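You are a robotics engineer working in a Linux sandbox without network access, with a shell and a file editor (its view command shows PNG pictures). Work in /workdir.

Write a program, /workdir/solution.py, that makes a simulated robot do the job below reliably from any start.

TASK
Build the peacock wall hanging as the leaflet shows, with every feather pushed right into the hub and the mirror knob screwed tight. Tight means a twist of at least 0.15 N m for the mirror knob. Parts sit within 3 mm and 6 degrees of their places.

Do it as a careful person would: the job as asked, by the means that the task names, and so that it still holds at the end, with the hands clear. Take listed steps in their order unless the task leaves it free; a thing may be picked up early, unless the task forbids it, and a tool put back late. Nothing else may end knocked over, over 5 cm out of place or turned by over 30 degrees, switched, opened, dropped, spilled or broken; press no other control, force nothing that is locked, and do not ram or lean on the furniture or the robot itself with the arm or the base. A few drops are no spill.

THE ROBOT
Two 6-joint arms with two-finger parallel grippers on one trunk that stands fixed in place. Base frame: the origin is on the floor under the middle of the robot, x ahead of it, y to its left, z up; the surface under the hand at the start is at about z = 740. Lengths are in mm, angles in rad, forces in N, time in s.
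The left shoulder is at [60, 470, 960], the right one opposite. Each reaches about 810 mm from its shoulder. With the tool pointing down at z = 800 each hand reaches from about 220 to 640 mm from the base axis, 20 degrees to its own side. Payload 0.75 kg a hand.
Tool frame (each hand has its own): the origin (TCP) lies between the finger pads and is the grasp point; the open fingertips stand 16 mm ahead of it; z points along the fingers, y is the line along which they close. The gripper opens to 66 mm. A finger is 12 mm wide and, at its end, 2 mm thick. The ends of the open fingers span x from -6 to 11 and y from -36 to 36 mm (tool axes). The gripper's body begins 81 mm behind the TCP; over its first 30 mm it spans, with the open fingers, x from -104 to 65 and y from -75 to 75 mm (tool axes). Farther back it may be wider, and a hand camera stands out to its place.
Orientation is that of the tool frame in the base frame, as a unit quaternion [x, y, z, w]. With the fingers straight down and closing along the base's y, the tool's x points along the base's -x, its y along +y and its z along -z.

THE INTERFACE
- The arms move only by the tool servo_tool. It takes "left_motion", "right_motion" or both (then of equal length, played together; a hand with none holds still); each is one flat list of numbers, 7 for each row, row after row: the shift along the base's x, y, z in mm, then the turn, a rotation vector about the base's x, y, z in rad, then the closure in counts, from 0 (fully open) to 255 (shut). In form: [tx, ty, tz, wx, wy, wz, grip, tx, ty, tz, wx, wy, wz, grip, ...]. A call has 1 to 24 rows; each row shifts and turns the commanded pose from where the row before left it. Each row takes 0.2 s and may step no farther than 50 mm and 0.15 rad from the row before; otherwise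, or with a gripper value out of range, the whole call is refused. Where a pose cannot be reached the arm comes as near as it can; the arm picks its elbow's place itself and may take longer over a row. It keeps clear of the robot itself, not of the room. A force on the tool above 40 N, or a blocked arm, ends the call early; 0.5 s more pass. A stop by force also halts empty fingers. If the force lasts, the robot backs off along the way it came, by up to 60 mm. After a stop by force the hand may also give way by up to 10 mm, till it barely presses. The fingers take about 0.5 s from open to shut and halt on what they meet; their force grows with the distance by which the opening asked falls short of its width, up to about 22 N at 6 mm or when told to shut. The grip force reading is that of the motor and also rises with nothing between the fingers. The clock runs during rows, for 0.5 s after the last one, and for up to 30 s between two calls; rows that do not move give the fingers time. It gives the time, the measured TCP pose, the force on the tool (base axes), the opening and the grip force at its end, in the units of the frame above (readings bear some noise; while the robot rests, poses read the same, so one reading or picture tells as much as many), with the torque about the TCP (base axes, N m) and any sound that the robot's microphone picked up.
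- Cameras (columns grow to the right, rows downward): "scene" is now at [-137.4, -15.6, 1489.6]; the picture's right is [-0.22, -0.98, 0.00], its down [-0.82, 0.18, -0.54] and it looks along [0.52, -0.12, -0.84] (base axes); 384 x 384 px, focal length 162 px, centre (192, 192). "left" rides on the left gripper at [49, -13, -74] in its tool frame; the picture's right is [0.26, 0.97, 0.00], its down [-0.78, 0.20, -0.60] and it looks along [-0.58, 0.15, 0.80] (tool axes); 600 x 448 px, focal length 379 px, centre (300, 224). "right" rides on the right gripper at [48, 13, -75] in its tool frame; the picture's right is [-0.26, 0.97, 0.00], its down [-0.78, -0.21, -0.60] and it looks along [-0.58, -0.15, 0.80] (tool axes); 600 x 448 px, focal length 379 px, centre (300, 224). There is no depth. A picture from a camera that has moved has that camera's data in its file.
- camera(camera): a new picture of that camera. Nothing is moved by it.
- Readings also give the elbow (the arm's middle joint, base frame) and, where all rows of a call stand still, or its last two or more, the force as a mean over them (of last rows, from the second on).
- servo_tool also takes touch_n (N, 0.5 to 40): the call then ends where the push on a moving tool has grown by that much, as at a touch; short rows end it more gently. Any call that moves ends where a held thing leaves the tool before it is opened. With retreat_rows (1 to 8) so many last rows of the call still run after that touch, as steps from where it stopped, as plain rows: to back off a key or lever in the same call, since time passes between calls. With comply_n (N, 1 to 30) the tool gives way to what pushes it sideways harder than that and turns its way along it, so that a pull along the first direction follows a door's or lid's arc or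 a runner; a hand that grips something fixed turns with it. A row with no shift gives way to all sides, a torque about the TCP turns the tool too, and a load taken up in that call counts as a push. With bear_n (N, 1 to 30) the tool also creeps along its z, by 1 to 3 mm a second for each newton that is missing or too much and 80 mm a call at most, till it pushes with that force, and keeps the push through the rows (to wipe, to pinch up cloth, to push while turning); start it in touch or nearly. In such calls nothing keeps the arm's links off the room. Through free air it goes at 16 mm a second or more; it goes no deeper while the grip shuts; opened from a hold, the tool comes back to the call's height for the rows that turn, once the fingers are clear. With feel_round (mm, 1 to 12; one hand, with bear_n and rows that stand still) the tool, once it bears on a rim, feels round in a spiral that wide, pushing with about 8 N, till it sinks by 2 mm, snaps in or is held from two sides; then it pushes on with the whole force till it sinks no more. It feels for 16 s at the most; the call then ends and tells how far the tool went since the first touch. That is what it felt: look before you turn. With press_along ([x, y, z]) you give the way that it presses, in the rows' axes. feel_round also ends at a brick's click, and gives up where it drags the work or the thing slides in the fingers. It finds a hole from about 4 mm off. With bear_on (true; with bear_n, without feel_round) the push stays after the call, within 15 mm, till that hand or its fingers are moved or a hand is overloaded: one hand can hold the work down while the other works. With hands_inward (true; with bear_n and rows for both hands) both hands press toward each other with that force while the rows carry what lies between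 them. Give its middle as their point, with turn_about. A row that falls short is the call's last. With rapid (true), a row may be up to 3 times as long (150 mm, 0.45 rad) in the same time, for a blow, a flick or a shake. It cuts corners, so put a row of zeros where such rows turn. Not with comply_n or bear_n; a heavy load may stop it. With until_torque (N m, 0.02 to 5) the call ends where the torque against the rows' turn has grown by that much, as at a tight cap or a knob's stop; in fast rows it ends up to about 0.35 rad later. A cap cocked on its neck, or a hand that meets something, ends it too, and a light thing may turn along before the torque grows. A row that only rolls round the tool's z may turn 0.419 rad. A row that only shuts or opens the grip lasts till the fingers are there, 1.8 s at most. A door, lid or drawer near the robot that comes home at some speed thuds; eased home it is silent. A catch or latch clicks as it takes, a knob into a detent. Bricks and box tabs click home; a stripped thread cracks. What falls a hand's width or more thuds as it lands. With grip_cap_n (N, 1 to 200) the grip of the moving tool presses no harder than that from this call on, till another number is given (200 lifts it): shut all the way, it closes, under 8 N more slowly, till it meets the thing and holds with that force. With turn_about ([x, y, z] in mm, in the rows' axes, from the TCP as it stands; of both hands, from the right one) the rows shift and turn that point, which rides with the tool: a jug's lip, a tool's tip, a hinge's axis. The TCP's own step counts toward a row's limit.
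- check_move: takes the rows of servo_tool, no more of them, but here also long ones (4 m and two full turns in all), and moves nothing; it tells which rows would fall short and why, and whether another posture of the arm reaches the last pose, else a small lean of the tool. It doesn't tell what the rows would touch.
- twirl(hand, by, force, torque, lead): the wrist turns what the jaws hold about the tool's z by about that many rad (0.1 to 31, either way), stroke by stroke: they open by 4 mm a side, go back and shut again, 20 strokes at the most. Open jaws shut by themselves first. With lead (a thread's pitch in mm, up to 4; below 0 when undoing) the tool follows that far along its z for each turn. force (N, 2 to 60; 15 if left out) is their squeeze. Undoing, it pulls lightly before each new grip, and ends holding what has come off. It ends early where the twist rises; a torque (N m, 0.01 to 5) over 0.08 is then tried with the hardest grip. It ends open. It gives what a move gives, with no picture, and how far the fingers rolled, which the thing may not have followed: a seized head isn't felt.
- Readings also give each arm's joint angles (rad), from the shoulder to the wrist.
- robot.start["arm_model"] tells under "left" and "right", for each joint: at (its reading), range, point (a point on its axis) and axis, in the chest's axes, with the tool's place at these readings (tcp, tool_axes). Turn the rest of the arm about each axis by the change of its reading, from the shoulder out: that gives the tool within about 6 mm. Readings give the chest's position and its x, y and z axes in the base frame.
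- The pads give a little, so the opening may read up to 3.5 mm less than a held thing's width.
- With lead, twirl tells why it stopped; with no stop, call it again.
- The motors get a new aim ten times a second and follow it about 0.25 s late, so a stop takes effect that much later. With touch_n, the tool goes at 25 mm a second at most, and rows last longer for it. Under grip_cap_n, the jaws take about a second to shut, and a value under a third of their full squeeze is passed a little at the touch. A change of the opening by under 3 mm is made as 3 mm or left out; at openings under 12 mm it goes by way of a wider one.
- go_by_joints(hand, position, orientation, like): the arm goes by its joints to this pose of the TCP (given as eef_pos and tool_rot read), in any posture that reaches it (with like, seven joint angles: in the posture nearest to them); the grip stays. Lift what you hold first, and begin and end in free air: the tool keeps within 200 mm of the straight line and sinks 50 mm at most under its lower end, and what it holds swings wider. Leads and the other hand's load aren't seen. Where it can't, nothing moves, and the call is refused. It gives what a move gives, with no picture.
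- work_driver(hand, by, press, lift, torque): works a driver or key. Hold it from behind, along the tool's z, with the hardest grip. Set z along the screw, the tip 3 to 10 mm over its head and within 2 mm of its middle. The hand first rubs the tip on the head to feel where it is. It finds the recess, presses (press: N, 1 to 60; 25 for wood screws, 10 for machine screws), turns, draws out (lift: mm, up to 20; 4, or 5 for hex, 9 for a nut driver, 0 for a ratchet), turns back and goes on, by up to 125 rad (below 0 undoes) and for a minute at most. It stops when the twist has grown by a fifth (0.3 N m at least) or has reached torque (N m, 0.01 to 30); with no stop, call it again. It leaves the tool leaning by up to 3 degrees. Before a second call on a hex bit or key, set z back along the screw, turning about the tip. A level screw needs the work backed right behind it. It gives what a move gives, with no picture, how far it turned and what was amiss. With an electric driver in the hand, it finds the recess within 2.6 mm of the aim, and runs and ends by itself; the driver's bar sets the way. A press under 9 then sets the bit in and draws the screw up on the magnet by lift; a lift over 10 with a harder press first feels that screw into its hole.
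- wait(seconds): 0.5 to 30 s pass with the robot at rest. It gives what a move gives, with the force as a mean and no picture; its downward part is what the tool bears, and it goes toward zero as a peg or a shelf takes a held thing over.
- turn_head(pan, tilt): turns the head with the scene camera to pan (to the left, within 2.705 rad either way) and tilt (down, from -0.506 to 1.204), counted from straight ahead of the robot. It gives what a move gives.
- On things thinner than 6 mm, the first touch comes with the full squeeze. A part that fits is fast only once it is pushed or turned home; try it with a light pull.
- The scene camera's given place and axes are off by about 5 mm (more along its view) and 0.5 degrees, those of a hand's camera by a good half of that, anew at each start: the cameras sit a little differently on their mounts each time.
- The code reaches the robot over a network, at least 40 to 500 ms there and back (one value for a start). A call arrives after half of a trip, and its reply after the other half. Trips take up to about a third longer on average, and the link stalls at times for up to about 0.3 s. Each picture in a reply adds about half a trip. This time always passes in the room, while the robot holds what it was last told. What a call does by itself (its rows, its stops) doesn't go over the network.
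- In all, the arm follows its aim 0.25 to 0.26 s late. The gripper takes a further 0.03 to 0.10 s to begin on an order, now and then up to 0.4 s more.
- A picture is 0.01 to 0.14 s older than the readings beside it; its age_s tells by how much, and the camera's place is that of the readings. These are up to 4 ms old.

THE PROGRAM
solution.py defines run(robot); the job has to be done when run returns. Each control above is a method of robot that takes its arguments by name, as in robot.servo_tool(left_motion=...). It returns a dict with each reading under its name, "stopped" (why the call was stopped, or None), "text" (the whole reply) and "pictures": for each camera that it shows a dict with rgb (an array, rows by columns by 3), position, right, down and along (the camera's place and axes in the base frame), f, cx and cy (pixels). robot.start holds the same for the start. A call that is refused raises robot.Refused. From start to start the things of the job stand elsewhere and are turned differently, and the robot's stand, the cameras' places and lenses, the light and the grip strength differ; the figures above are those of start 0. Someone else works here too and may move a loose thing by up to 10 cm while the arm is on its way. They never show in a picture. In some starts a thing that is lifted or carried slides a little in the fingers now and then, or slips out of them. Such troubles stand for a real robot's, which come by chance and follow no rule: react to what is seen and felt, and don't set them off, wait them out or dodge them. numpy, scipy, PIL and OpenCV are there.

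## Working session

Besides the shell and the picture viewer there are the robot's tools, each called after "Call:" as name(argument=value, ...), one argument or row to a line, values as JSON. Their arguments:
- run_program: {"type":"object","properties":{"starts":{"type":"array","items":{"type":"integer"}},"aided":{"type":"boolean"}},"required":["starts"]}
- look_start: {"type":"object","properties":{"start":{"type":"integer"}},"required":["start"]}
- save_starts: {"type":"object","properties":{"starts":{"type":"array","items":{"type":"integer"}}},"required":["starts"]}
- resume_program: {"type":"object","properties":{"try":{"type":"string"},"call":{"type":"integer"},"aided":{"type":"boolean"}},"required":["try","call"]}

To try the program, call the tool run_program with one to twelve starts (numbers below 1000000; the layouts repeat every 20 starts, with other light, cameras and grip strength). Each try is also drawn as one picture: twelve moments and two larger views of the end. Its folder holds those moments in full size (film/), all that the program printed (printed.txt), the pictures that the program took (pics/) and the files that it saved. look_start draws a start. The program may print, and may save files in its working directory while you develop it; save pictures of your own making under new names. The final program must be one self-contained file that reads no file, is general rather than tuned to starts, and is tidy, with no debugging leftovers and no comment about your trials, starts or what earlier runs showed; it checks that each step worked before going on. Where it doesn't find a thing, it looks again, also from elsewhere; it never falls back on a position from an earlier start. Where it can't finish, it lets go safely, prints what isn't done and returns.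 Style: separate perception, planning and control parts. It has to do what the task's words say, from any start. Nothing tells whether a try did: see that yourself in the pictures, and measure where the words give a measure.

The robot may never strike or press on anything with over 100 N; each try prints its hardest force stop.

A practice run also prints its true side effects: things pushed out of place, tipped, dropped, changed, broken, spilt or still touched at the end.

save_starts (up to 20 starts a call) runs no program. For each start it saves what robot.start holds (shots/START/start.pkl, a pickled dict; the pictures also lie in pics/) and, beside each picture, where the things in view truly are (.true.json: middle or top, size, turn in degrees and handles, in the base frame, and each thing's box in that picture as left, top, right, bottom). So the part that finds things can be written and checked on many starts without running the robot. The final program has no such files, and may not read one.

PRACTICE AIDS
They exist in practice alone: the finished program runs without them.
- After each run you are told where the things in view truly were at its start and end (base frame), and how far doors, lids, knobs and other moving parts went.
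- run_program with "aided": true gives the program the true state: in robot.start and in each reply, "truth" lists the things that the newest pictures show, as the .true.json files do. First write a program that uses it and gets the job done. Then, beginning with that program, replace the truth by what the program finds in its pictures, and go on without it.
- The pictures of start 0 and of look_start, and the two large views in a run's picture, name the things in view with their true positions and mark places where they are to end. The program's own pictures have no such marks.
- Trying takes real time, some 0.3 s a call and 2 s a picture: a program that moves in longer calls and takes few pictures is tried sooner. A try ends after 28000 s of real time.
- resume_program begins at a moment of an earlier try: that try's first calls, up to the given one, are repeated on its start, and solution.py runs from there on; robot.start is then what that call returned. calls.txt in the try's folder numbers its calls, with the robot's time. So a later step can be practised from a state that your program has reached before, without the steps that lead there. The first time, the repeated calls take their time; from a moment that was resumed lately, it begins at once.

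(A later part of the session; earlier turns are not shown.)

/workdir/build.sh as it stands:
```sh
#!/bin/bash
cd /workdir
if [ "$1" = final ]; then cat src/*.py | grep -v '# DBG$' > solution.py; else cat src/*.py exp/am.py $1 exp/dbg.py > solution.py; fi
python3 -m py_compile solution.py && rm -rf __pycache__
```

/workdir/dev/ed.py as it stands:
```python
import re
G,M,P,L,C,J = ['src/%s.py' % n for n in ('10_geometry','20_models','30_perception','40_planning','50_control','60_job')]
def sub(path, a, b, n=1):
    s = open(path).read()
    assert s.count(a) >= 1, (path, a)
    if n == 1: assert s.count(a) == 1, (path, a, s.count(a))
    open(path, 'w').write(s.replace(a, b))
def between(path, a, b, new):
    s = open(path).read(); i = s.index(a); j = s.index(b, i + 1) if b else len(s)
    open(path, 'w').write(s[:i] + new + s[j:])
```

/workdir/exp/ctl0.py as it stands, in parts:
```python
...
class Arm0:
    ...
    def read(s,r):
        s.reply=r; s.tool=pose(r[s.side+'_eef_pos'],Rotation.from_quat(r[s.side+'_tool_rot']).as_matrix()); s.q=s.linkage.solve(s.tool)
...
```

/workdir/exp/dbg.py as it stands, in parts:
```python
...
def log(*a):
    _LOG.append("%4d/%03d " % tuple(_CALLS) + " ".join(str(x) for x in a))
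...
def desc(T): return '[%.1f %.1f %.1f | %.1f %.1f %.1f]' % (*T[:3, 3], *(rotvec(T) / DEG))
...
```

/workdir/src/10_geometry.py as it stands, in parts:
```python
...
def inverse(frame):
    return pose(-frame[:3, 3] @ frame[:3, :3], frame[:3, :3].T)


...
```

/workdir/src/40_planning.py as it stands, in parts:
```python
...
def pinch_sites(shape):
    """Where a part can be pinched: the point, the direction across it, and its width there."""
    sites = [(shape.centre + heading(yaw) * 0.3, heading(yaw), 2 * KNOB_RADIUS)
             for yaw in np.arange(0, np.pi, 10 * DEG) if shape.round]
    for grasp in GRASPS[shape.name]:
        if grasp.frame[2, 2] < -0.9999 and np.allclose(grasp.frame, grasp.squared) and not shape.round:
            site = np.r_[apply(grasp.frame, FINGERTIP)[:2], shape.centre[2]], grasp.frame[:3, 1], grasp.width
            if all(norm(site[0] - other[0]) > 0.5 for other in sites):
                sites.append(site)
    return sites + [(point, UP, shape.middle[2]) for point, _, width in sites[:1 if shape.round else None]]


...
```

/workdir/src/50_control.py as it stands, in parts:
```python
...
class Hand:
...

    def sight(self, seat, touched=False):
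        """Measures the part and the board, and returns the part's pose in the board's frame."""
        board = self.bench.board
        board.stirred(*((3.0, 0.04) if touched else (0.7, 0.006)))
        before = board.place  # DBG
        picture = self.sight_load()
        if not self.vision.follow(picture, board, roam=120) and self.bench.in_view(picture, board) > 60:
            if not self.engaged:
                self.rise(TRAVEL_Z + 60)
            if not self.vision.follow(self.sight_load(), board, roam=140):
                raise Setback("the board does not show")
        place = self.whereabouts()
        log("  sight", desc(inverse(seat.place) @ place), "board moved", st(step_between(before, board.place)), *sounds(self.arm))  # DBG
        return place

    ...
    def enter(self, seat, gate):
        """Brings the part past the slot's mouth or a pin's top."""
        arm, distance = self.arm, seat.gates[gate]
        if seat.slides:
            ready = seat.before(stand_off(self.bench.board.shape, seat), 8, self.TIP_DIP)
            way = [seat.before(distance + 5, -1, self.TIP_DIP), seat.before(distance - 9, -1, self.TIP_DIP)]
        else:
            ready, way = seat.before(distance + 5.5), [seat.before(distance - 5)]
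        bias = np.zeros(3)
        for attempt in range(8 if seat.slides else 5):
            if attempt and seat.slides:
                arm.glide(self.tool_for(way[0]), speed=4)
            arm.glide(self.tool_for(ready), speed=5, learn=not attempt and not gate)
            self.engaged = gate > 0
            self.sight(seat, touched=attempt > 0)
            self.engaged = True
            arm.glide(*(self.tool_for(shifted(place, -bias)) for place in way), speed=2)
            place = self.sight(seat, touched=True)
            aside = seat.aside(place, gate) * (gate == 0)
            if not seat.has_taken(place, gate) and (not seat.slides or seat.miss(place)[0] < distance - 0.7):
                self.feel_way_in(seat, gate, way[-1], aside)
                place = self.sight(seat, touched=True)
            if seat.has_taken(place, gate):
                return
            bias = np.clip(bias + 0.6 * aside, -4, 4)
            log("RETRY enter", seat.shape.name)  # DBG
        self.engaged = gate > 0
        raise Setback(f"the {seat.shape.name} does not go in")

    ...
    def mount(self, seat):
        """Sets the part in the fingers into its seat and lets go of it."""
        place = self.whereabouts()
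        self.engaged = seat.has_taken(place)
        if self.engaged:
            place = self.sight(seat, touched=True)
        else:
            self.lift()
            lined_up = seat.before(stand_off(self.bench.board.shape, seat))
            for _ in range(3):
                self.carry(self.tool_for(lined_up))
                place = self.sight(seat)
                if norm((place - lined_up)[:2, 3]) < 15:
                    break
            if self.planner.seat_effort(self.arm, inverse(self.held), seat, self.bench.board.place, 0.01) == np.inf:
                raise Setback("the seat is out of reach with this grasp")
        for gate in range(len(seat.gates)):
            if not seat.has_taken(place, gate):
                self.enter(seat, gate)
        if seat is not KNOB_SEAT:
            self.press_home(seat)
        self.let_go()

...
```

```bash
cd /workdir && sed -n 1,300p src/30_perception.py
```

```text
# ======================================================================================
# Perception
# ======================================================================================

COLOUR_WEIGHTS = np.eye(3) - 0.85 / 3


class Picture:
    """One camera picture. Points are given in the camera's frame."""

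    def __init__(self, data):
        self.rgb = np.asarray(data["rgb"], np.float32)
        self.f, self.centre = data["f"], np.array([data["cx"], data["cy"]])
        axes = nearest_rotation(np.array([data["right"], data["down"], data["along"]]).T)
        self.read_pose = pose(data["position"], axes)
        self.blocked = np.zeros(self.rgb.shape[:2], np.uint8)
        self.solids = []

    def project(self, points):
        return self.centre + self.f * points[..., :2] / np.maximum(points[..., 2:], 1.0)

    def block(self, corners):
        """Marks what lies behind a convex thing near the camera."""
        hull = cv2.convexHull(np.round(self.project(corners)).astype(np.int32))
        cv2.fillConvexPoly(self.blocked, hull, 1)
        cv2.polylines(self.blocked, [hull], True, 1, 13)

    def shows(self, points, solids=()):
        """Which points are in the picture and hidden by nothing that is known."""
        pixels, size = self.project(points), np.array(self.blocked.shape[::-1])
        seen = (points[:, 2] > 15) & np.all((pixels > 4) & (pixels < size - 4), 1)
        seen[seen] = self.blocked[tuple(pixels[seen].astype(int).T[::-1])] == 0
        for prism, frame in [*self.solids, *solids]:
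            back = inverse(frame)
            eye, rays = back[:3, 3], points[seen] @ back[:3, :3].T
            levels = np.linspace(prism.bottom, prism.top, 2 + int((prism.top - prism.bottom) / 5))
            shares = (levels[:, None] - eye[2]) / np.where(np.abs(rays[:, 2]) < 1e-6, 1e-6, rays[:, 2])
            before = (1 - shares) * np.linalg.norm(rays, axis=1)
            near = prism.distance(eye + shares[..., None] * rays) < np.minimum(0.1 * before - 0.4, 1.2)
            seen[seen] = ~np.any(near & (shares > 0) & (before > 1), 0)
        return seen

    def seek_edges(self, pixels, normals, contrast, width, reach):
        """Looks along normals for steps or lines of given colours: their offsets and strengths."""
        half, rows = 12, np.arange(len(pixels))
        offsets = np.arange(-int(2 * reach) - half, int(2 * reach) + half + 1) * 0.5
        profile = 0
        for aside in (-0.8, 0, 0.8):
            at = pixels[:, None] - 0.5 + offsets[:, None] * normals[:, None] + aside * normals[:, None, ::-1] * (-1, 1)
            at = at.astype(np.float32)
            profile = profile + cv2.remap(self.rgb, at[..., 0], at[..., 1], cv2.INTER_LINEAR,
                                          borderMode=cv2.BORDER_REPLICATE) / 3
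        taps = np.arange(-half, half + 1) * 0.5
        sigma = np.clip(width / 2, 1.1, 2.2)[:, None]
        bell = np.exp(-0.5 * (taps / sigma) ** 2)
        kernel = np.where(width[:, None] > 0, 1 - (taps / sigma) ** 2, taps) * bell
        kernel -= bell * kernel.sum(1, keepdims=True) / bell.sum(1, keepdims=True)
        kernel /= np.maximum(kernel, 0).sum(1, keepdims=True)
        windows = np.lib.stride_tricks.sliding_window_view
        plain, ratio = (np.einsum("ntck,nk->ntc", windows(values, len(taps), 1), kernel)
                        for values in (profile, np.log(profile + 12)))
        weights = contrast @ COLOUR_WEIGHTS
        power = (weights * contrast).sum(1, keepdims=True)
        strength = np.einsum("ntc,nc->nt", ratio, weights / power)
        likeness = strength * np.sqrt(power / (((ratio @ COLOUR_WEIGHTS) * ratio).sum(2) + 1e-9))
        offsets = offsets[half:-half]
        merit = np.minimum(strength, 1) * np.clip(likeness, 0, 1) ** 2 * np.exp(-0.6 * (offsets / reach) ** 2)
        merit[:, [0, -1]] = 0
        merit[:, 1:-1] *= (strength[:, 1:-1] >= strength[:, :-2]) & (strength[:, 1:-1] > strength[:, 2:])
        peak = merit.argmax(1)
        merit = merit[rows, peak]
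        level = windows(profile, 9, 1)[rows, peak + half - 4].mean(-1) + 12
        slope = np.einsum("ntc,nc->nt", plain, weights / level)
        for _ in range(4):
            peak = np.clip(peak, 1, len(offsets) - 2)
            a, b, c = slope[rows, peak - 1], slope[rows, peak], slope[rows, peak + 1]
            fine = offsets[peak] + 0.5 * np.clip(0.5 * (a - c) / np.minimum(a - 2 * b + c, -1e-9), -1, 1)
            peak = peak + (c > b) - ((a > b) & (c <= b))
        return fine, merit


def visible_edges(picture, shape, frame):
    """The shape's edge samples that should show; of a wall that faces the camera, its foot."""
    edges = shape.edges.copy()
    outward = np.cross(edges["tangent"], UP)
    facing = ((inverse(frame)[:3, 3] - edges["point"]) * outward).sum(1) > 0
    edges["point"][facing, 2] -= edges["wall"][facing]
    edges = edges[np.isfinite(edges["point"][:, 2])]
    return edges[picture.shows(apply(frame, edges["point"]), [(prism, frame @ at) for prism, at in shape.solids])]


class Fit:
    """Moves a shape from a guessed pose in the camera until its edges lie on the picture's.

    doubt tells how far the guess may be off: shifts along and turns about the shape's axes.
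    """
    PIXEL_NOISE = 1.5

    def __init__(self, picture, shape, guess, doubt, reaches=(12, 8, 5, 3, 2.5)):
        self.shape, self.guess, self.prior = shape, guess, np.diag(np.array(doubt, float) ** -2)
        self.twist, self.information = np.zeros(6), np.zeros((6, 6))
        self.expected = self.matched = 0
        for reach in reaches:
            self.refine(picture, reach)
        self.frame = self.twisted(self.twist)
        self.share = self.matched / max(self.expected, 1)

    def convinces(self, share=0.5):
        return self.share > share and self.matched >= 25

    def twisted(self, twist):
        return self.guess @ pose(twist[:3]) @ turning_about(self.shape.middle, rot(twist[3:]))

    def twist_to(self, frame):
        change = inverse(self.guess) @ frame
        return np.r_[apply(change, self.shape.middle) - self.shape.middle, rotvec(change)]

    def refine(self, picture, reach):
        frame = self.twisted(self.twist)
        edges = visible_edges(picture, self.shape, frame)
        self.expected, self.matched = len(edges), 0
        if len(edges) < 8:
            return
        points = edges["point"]
        pixels, ahead, aside = (picture.project(apply(frame, points + 0.1 * way))
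                                for way in (0, edges["tangent"], np.cross(edges["tangent"], UP)))
        normals = (ahead - pixels)[:, ::-1] * (-1, 1)
        normals /= np.linalg.norm(normals, axis=1, keepdims=True) + 1e-12
        width = np.abs(((aside - pixels) * normals).sum(1)) * 10 * edges["width"]
        offsets, merit = picture.seek_edges(pixels, normals, edges["contrast"], width, reach)
        found = merit > 0.2
        points, normals, targets = points[found], normals[found], (pixels + offsets[:, None] * normals)[found]

        def misses(twist):
            return ((picture.project(apply(self.twisted(twist), points)) - targets) * normals).sum(1)

        miss, slopes = misses(self.twist), derivative(misses, self.twist)
        for scale in reach * np.array([0.5, 0.35, 0.25, 0.2, 0.17, 0.17]):
            weighted = slopes.T / (1 + (miss / scale) ** 2) / self.PIXEL_NOISE ** 2
            self.information = weighted @ slopes
            self.twist -= np.linalg.solve(self.information + self.prior, weighted @ miss + self.prior @ self.twist)
            miss = misses(self.twist)
        self.matched = int((np.abs(miss) < 1.0).sum())


def tint(rgb):
    """Two channels of colour that do not depend on brightness."""
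    logs = np.log(np.asarray(rgb, np.float32) + 12)
    return np.moveaxis(logs @ np.float32([[0.71, 0.41], [-0.71, 0.41], [0, -0.82]]), -1, 0)


@cache
def template(shape, cell):
    """The shape from above, round its middle, and how much each cell counts."""
    radius = int((np.linalg.norm(shape.outline - shape.middle[:2], axis=1).max() + 8) / cell)
    size = 2 * radius + 1
    rgb = np.full((4 * size, 4 * size, 3), COLOURS[shape.ground], np.uint8)
    inside = np.zeros(rgb.shape[:2], np.uint8)
    for colour, outline in shape.patches:
        corners = np.round(((outline - shape.middle)[:, :2] * 4 / cell + 2 * size - 0.5) * 16).astype(np.int32)
        cv2.fillPoly(rgb, [corners], COLOURS[colour], shift=4)
        cv2.fillPoly(inside, [corners], 1, shift=4)
    weight = np.float32(cv2.distanceTransform(1 - inside, cv2.DIST_L2, 5) < 4 * 7 / cell)
    rgb, weight = (cv2.resize(image, (size, size), interpolation=cv2.INTER_AREA)
                   for image in (cv2.GaussianBlur(rgb, (0, 0), 5 / cell), weight))
    return np.dstack([weight, *(weight * tint(rgb)), weight * (tint(rgb) ** 2).sum(0)])


class TopView:
    """A square piece of a picture, redrawn as if seen from above at one height."""

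    def __init__(self, picture, camera, centre, half_size, cell):
        self.cell, self.corner = cell, np.array(centre[:2]) - half_size
        ticks = np.arange(int(2 * half_size / cell)) * cell
        grid = np.stack(np.meshgrid(ticks + self.corner[0], ticks + self.corner[1]), -1)
        points = apply(inverse(camera), np.c_[grid.reshape(-1, 2), np.full(len(ticks) ** 2, centre[2])])
        valid = np.float32(picture.shows(points).reshape(grid.shape[:2]))
        at = np.float32(picture.project(points) - 0.5).reshape(grid.shape)
        blur = 0.4 * cell * picture.f / abs(camera[2, 3] - centre[2])
        self.rgb = cv2.remap(cv2.GaussianBlur(picture.rgb, (0, 0), blur), at[..., 0], at[..., 1], cv2.INTER_LINEAR)
        colours = tint(self.rgb)
        self.layers = np.array([valid, *(valid * colours), valid * (colours ** 2).sum(0)])

    def search(self, shape, count, step=8 * DEG):
        """The best places of a shape as (score, x, y, yaw) of its middle; the score is at most 1."""
        stack = template(shape, self.cell)
        size, radius = len(self.layers[0]), len(stack) // 2
        padded = (fft.next_fast_len(size + radius, True),) * 2
        seen = fft.rfft2(self.layers, padded)
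        yaws = np.arange(0, step if shape.round else 2 * np.pi, step)
        scores = []
        for yaw in yaws:
            turn = cv2.getRotationMatrix2D((radius, radius), 180 - yaw / DEG, 1)
            wanted = fft.rfft2(np.moveaxis(cv2.warpAffine(stack, turn, stack.shape[:2]), -1, 0), padded)
            products = [*(seen[:3] * wanted[0]), *(seen[0] * wanted[1:3]), seen[3] * wanted[0] + seen[0] * wanted[3],
                        seen[1] * wanted[1] + seen[2] * wanted[2]]
            sums = fft.irfft2(np.array(products), padded)[:, radius:radius + size, radius:radius + size]
            area = np.maximum(sums[0], 1)
            a, b, square, cross = sums[1:3] / area, sums[3:5] / area, sums[5] / area, sums[6] / area
            spread = square - (a * a + b * b).sum(0) + 0.3 * ((a - b) ** 2).sum(0) + 0.005
            scores.append(2 * (cross - (a * b).sum(0)) / spread * (area / stack[..., 0].sum()) ** 0.4)
        best, turn, places = np.max(scores, 0), np.argmax(scores, 0), []
        for _ in range(count):
            row, column = np.unravel_index(best.argmax(), best.shape)
            x, y = self.corner + np.array([column, row]) * self.cell
            places.append((float(best[row, column]), x, y, yaws[turn[row, column]]))
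            cv2.circle(best, (int(column), int(row)), int(max(18, 0.4 * np.ptp(shape.outline, axis=0).min()) / self.cell), -1, -1)
        return places


class Clues:
    """For each colour of a part, how much more each pixel looks like it than like what is known to be there.

    The last map is that of the part's walls, which in the shade show less by their colour than by being dark.
    """
    SHRINK = 2

    def __init__(self, picture, camera, shape, grounds, known):
        """grounds and known list shapes with their poses; the first patch of a ground hides the table."""
        self.picture, self.camera, self.shape = picture, camera, shape
        rgb = cv2.resize(picture.rgb, None, fx=1 / self.SHRINK, fy=1 / self.SHRINK, interpolation=cv2.INTER_AREA)
        seen, unlike, light = tint(rgb), {}, np.uint8(rgb.mean(2))
        for colour in COLOURS:
            wanted = tint(COLOURS[colour])
            depth = np.clip(np.tensordot(wanted, seen, 1) / (wanted @ wanted + 1e-6), 0.7, 1.3)
            unlike[colour] = np.linalg.norm(seen - depth * wanted[:, None, None], axis=0)
        usual = np.min([unlike[colour] for colour in ("wood", "cream", "grey")], 0)
        bare = np.ones(usual.shape, bool)
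        for ground, place in grounds:
            colour, outline = ground.patches[0]
            inner = self.region(apply(place, outline), cv2.erode, 15)
            usual = np.where(inner, unlike[colour], usual)
            bare &= inner | ~self.region(apply(place, outline), cv2.dilate, 21)
        for other, place in known:
            for (colour, outline), below in product(other.patches, (0, 5, 10)):
                region = self.region(apply(place, outline) - UP * below, cv2.dilate, 7)
                np.minimum(usual, unlike[colour], out=usual, where=region)
                bare &= ~region | (colour == "cream")
        gains = np.clip(np.minimum(usual, 0.5) - np.array(list(unlike.values())), -0.25, 0.25) * 4
        dark = np.clip((0.75 - (light + 4.0) / (cv2.medianBlur(light, 21) + 4.0)) / 0.3, 0, 1)
        plain = gains[list(COLOURS).index(shape.colour)]
        gains = np.r_[gains, [np.maximum(plain, np.minimum(plain + 1.6 * dark, np.where(bare, 1, 0))).clip(-0.6)]]
        gains[:, picture.blocked[::self.SHRINK, ::self.SHRINK] > 0] = 0
        self.gains = np.pad(np.float32(gains), ((0, 0), (1, 1), (1, 1)))

    def region(self, outline, reshape, by):
        """The pixels within an outline on the table."""
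        mask = np.zeros(self.picture.blocked[::self.SHRINK, ::self.SHRINK].shape, np.uint8)
        points = apply(inverse(self.camera), outline)
        if points[:, 2].max() > 20:
            points[:, 2] = np.maximum(points[:, 2], 20)
            cv2.fillPoly(mask, [np.int32(self.picture.project(points) / self.SHRINK)], 1)
        return reshape(mask, np.ones((by, by), np.uint8)) > 0

    def gain(self, points, colours):
        """At points in the camera's frame, from -1 to 1, and 0 where nothing shows."""
        pixels = np.clip(self.picture.project(points) / self.SHRINK + 1, 0, np.array(self.gains.shape[:0:-1]) - 1)
        return self.gains[(colours, *np.moveaxis(pixels.astype(int), -1, 0)[::-1])]

    def trace(self, points):
        """How much there is of the part's walls or back at points over the table."""
        points = apply(inverse(self.camera), points)
        return self.gain(points, -1).clip(0) + 0.4 * self.gain(points, list(COLOURS).index(self.shape.back)).clip(0)

    def support(self, places):
        """For each of many poses of the part, the area in square mm that it would explain."""
        points, areas, colours = self.shape.skin
        frames = inverse(self.camera) @ places
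        turns = frames[:, :3, :3].transpose(0, 2, 1)
        rays = points @ turns + frames[:, None, :3, 3]
        facing = np.maximum(-np.einsum("npk,npk->np", areas @ turns, rays), 0)
        distance = np.median(rays[:, 0, 2])
        return (facing * distance ** 2 / np.maximum(rays[..., 2], 40) ** 3 * self.gain(rays, colours)).sum(1)


def find_tumbled(views, shape, spots, ceiling):
    """The pose of a part, lying any way up near some spots, that explains the most of several views; and how much.

    Its lowest point is no higher than ceiling.
    """
    random, count, brood = np.random.default_rng(0), 6000, 480

    def poses(turns, centres):
        places = np.tile(np.eye(4), (len(centres), 1, 1))
        places[:, :3, :3], places[:, :3, 3] = turns.as_matrix(), centres - turns.apply(shape.centre)
        lowest = (places[:, 2, :3] @ shape.corners.T).min(1)
        places[:, 2, 3] = np.clip(places[:, 2, 3] + lowest, TABLE_Z - 1, ceiling) - lowest
        return places

    def jiggled(places, size):
        noise = random.normal(size=(len(places), 6)) * size * random.uniform(0.1, 1, (len(places), 1)) ** 2
        turns = Rotation.from_rotvec(noise[:, 3:] / 25) * Rotation.from_matrix(places[:, :3, :3])
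        return poses(turns, places[:, :3, :3] @ shape.centre + places[:, :3, 3] + noise[:, :3])

    def support(places):
        resting = np.exp(-(np.sin(2 * np.arccos(places[:, 2, 2].clip(-1, 1))) / 0.15) ** 2)
        return np.mean([view.support(places) for view in views], 0) * (1 + resting * (0.2 if shape.round else 0.04))

    spins, yaws = random.uniform(-np.pi, np.pi, (2, count))
    slender = np.ptp(shape.outline[:, 0]) > 2 * np.ptp(shape.outline[:, 1])
```

```bash
cd /workdir && sed -n '/^class Tumbled/,/^class Bench/p' src/30_perception.py
```

```text
class Tumbled:
    """A part that lies tilted, on its edge or face down."""
    tumbled = True

    def __init__(self, shape, place):
        self.shape, self.place, self.middle = shape, place, apply(place, shape.centre)
        corners = apply(place, shape.corners)
        self.hull = Prism(cv2.convexHull(np.float32(corners[:, :2]))[:, 0], corners[:, 2].min(), corners[:, 2].max())

    def stirred(self):
        """Its pose is measured anew once it has been touched."""

    def solids(self, _place):
        return [(self.hull, np.eye(4))]


class Vision:
    """Finds things with the hand cameras, and on the way learns how far the joints' readings are off."""
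    JOINT_DOUBT = np.array([0.018, 0.012, 0.015, 0.05, 0.045, 0.045])
    JITTER = (0.2, 0.2, 0.2, 0.0012, 0.0012, 0.0012)

    def __init__(self, robot, arms):
        self.robot, self.arms, self.belief = robot, arms, Belief()
        self.mounts, self.last_joints = {}, {arm: arm.joints for arm in arms}
        for arm in arms:
            self.belief.reset(arm, np.zeros(6), self.JOINT_DOUBT)

    def shoot(self, arm):
        picture = Picture(self.robot.camera(camera=arm.side)["pictures"][arm.side])
        picture.arm, picture.joints = arm, arm.joints
        if arm not in self.mounts:
            self.mounts[arm] = self.measure_mount(picture)
        tool = inverse(self.mounts[arm])
        for side in (1, -1):
            picture.block(apply(tool, finger_corners(arm.opening, side)))
        self.belief.loosen(arm, 0.001 * np.sqrt(np.abs(arm.joints - self.last_joints[arm]).max()) * np.ones(6))
        self.belief.reset("jitter", np.zeros(6), self.JITTER)
        self.last_joints[arm] = arm.joints
        return picture

    @staticmethod
    def measure_mount(picture):
        """Where the camera sits on its hand, from how it sees the open fingers."""
        given = inverse(picture.read_pose) @ picture.arm.linkage.forward(picture.joints)
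        fit = Fit(picture, fingertip_shape(picture.arm.opening), given, (9, 9, 9, 0.008, 0.008, 0.008),
                  reaches=(36, 28, 20, 12, 8, 5, 3, 2.5))
        return inverse(fit.frame if fit.share > 0.6 else given)

    def camera(self, picture, errors=None):
        errors = np.r_[self.belief[picture.arm], self.belief["jitter"]] if errors is None else errors
        tool = stepped(picture.arm.linkage.forward(picture.joints + errors[:6]), errors[6:12])
        return tool @ self.mounts[picture.arm]

    def fit_lying(self, picture, shape, place, spread):
        """Fits a shape that lies flat within about spread of a place."""
        slots, slopes = self.belief.slots[picture.arm], picture.arm.linkage.jacobian(picture.joints)[3:5]
        tilt = np.sqrt(np.trace(slopes @ self.belief.cover[np.ix_(slots, slots)] @ slopes.T)) + 0.005
        guess = inverse(self.camera(picture)) @ place
        reach = np.clip(spread * picture.f / max(apply(guess, shape.middle)[2], 50), 5, 24)
        return Fit(picture, shape, guess, (spread, spread, 5, tilt, tilt, 0.1), np.geomspace(reach, 2.5, 5))

    def find(self, picture, shapes, centre, half_size):
        """Fits of shapes in a square round a point at the height of their tops."""
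        camera, large = self.camera(picture), shapes[0].name == "board"
        view = TopView(picture, camera, np.add(centre, UP * 10 * large), half_size, 3.0 if large else 2.0)
        fits = []
        for shape in shapes:
            for score, x, y, yaw in view.search(shape, 3 if large else 6, (5 if large else 8) * DEG):
                if score > 0.25:
                    place = flat(x, y, centre[2], yaw) @ pose(-shape.middle)
                    fits.append(self.fit_lying(picture, shape, place, 9 if large else 5))
                    fits[-1].score = score
        return fits

    def learn(self, picture, thing, fit, calibrate=True):
        """Takes in where a thing was seen; if that is far from where it lay, it has been moved."""
        def predict(values):
            return inverse(self.camera(picture, values[4:] if calibrate else None)) @ flat(*values[:4])

        keys = (thing, picture.arm, "jitter") if calibrate else (thing,)
        if not self.belief.update(keys, predict, fit, gate=22):
            seen = self.camera(picture) @ fit.frame
            thing.put(flat(*seen[:2, 3], thing.place[2, 3], yaw_of(seen)), (30, 30, 1, 0.3))
            self.belief.update(keys, predict, fit)
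        for arm in self.arms:
            arm.offsets = self.belief[arm]

    def follow(self, picture, thing, roam=0):
        """Finds a thing where it is believed to be, or else up to roam from there."""
        def merit(fit):
            turn = wrap(yaw_of(self.camera(picture) @ fit.frame) - yaw_of(thing.place))
            return fit.share * fit.matched / (1 + 0.4 * abs(turn))

        fit = self.fit_lying(picture, thing.shape, thing.place, 4)
        if not fit.convinces(0.7):
            fit = max(fit, self.fit_lying(picture, thing.shape, thing.place, 10), key=merit)
        if roam and not fit.convinces(0.6):
            fit = max([fit, *self.find(picture, [thing.shape], thing.middle, roam + 60)], key=merit)
        place = self.camera(picture) @ fit.frame
        others = [self.fit_lying(picture, thing.shape, place @ turn, 4) for turn in thing.shape.look_alikes]
        if max([fit, *others], key=merit) is not fit: log("RETRY alias", fit.matched, max(o.matched for o in others))  # DBG
        fit = max([fit, *others], key=merit)
        log("    follow", thing.shape.name, fit.matched, fit.expected)  # DBG
        seen = fit.convinces(0.5 if fit.matched < 75 else 0.36)
        if seen:
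            self.learn(picture, thing, fit)
        return seen

    def in_hand(self, picture, shape, held):
        """The fit of a held part, whose pose in the tool frame was the one given."""
        guess = inverse(self.mounts[picture.arm]) @ held
        fits = []
        for shift in (0, -5, 5):
            fits.append(Fit(picture, shape, shifted(guess, guess[:3, :3] @ held[0, :3] * shift),
                            (3, 3, 3, 0.06, 0.06, 0.08), reaches=(20, 14, 9, 5, 3, 2.5)))
        return max(fits, key=lambda fit: fit.matched)


class Bench:
```

```bash
cd /workdir && python3 - <<'E'
exec(open('dev/ed.py').read())
sub(P,'''        best, turn, places = np.max(scores, 0), np.argmax(scores, 0), []
''','''        best, turn, places = np.max(scores, 0), np.argmax(scores, 0), []
        apart = int(max(18, 0.4 * np.ptp(shape.outline, axis=0).min()) / self.cell)
''')
sub(P,'''int(max(18, 0.4 * np.ptp(shape.outline, axis=0).min()) / self.cell), -1, -1)''','''apart, -1, -1)''')
sub(L,'for point, _, width in sites[:1','for point, _, _ in sites[:1')
s=open(C).read()
s=s.replace('def sight(self, seat, touched=False)','def sight(self, touched=False)').replace('self.sight(seat, touched','self.sight(touched').replace('self.sight(seat)','self.sight()')
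s=s.replace('log("  sight", desc(inverse(seat.place) @ place)','log("  sight", desc(inverse(self.aimed.place) @ place)')
s=s.replace('''        """Sets the part in the fingers into its seat and lets go of it."""
''','''        """Sets the part in the fingers into its seat and lets go of it."""
        self.aimed = seat  # DBG
''')
open(C,'w').write(s)
E
grep -n "sight(" src/*.py | cut -c1-140; sed -n '/def refit_move/,/def free_places/p' src/40_planning.py; ./build.sh
```

```text
src/50_control.py:282:    def sight(self, touched=False):
src/50_control.py:323:            self.sight(touched=attempt > 0)
src/50_control.py:326:            place = self.sight(touched=True)
src/50_control.py:330:                place = self.sight(touched=True)
src/50_control.py:357:            if seat.miss(self.sight(touched=True))[0] < (0.7 if seat.slides else 2.5):
src/50_control.py:367:            place = self.sight(touched=True)
src/50_control.py:373:                place = self.sight()
    def refit_move(self, part, seat):
        """The best way to press home a part that is in its seat; as that guides it, any grasp will do."""
        moves = [move for move in self.picks(part, GRASPS[part.shape.name]) if self.fits_at_seat(move.grasp, seat)]
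        for move in moves:
            move.seat, home = seat, self.bench.board.place @ seat.before(-1) @ move.grasp.frame
            move.cost += self.effort(move.arm, home) + 3 * (not move.grasp.final)
        return cheapest(move for move in moves if move.cost < np.inf)

    def free_places(self, part, near, margin=10.0):
```

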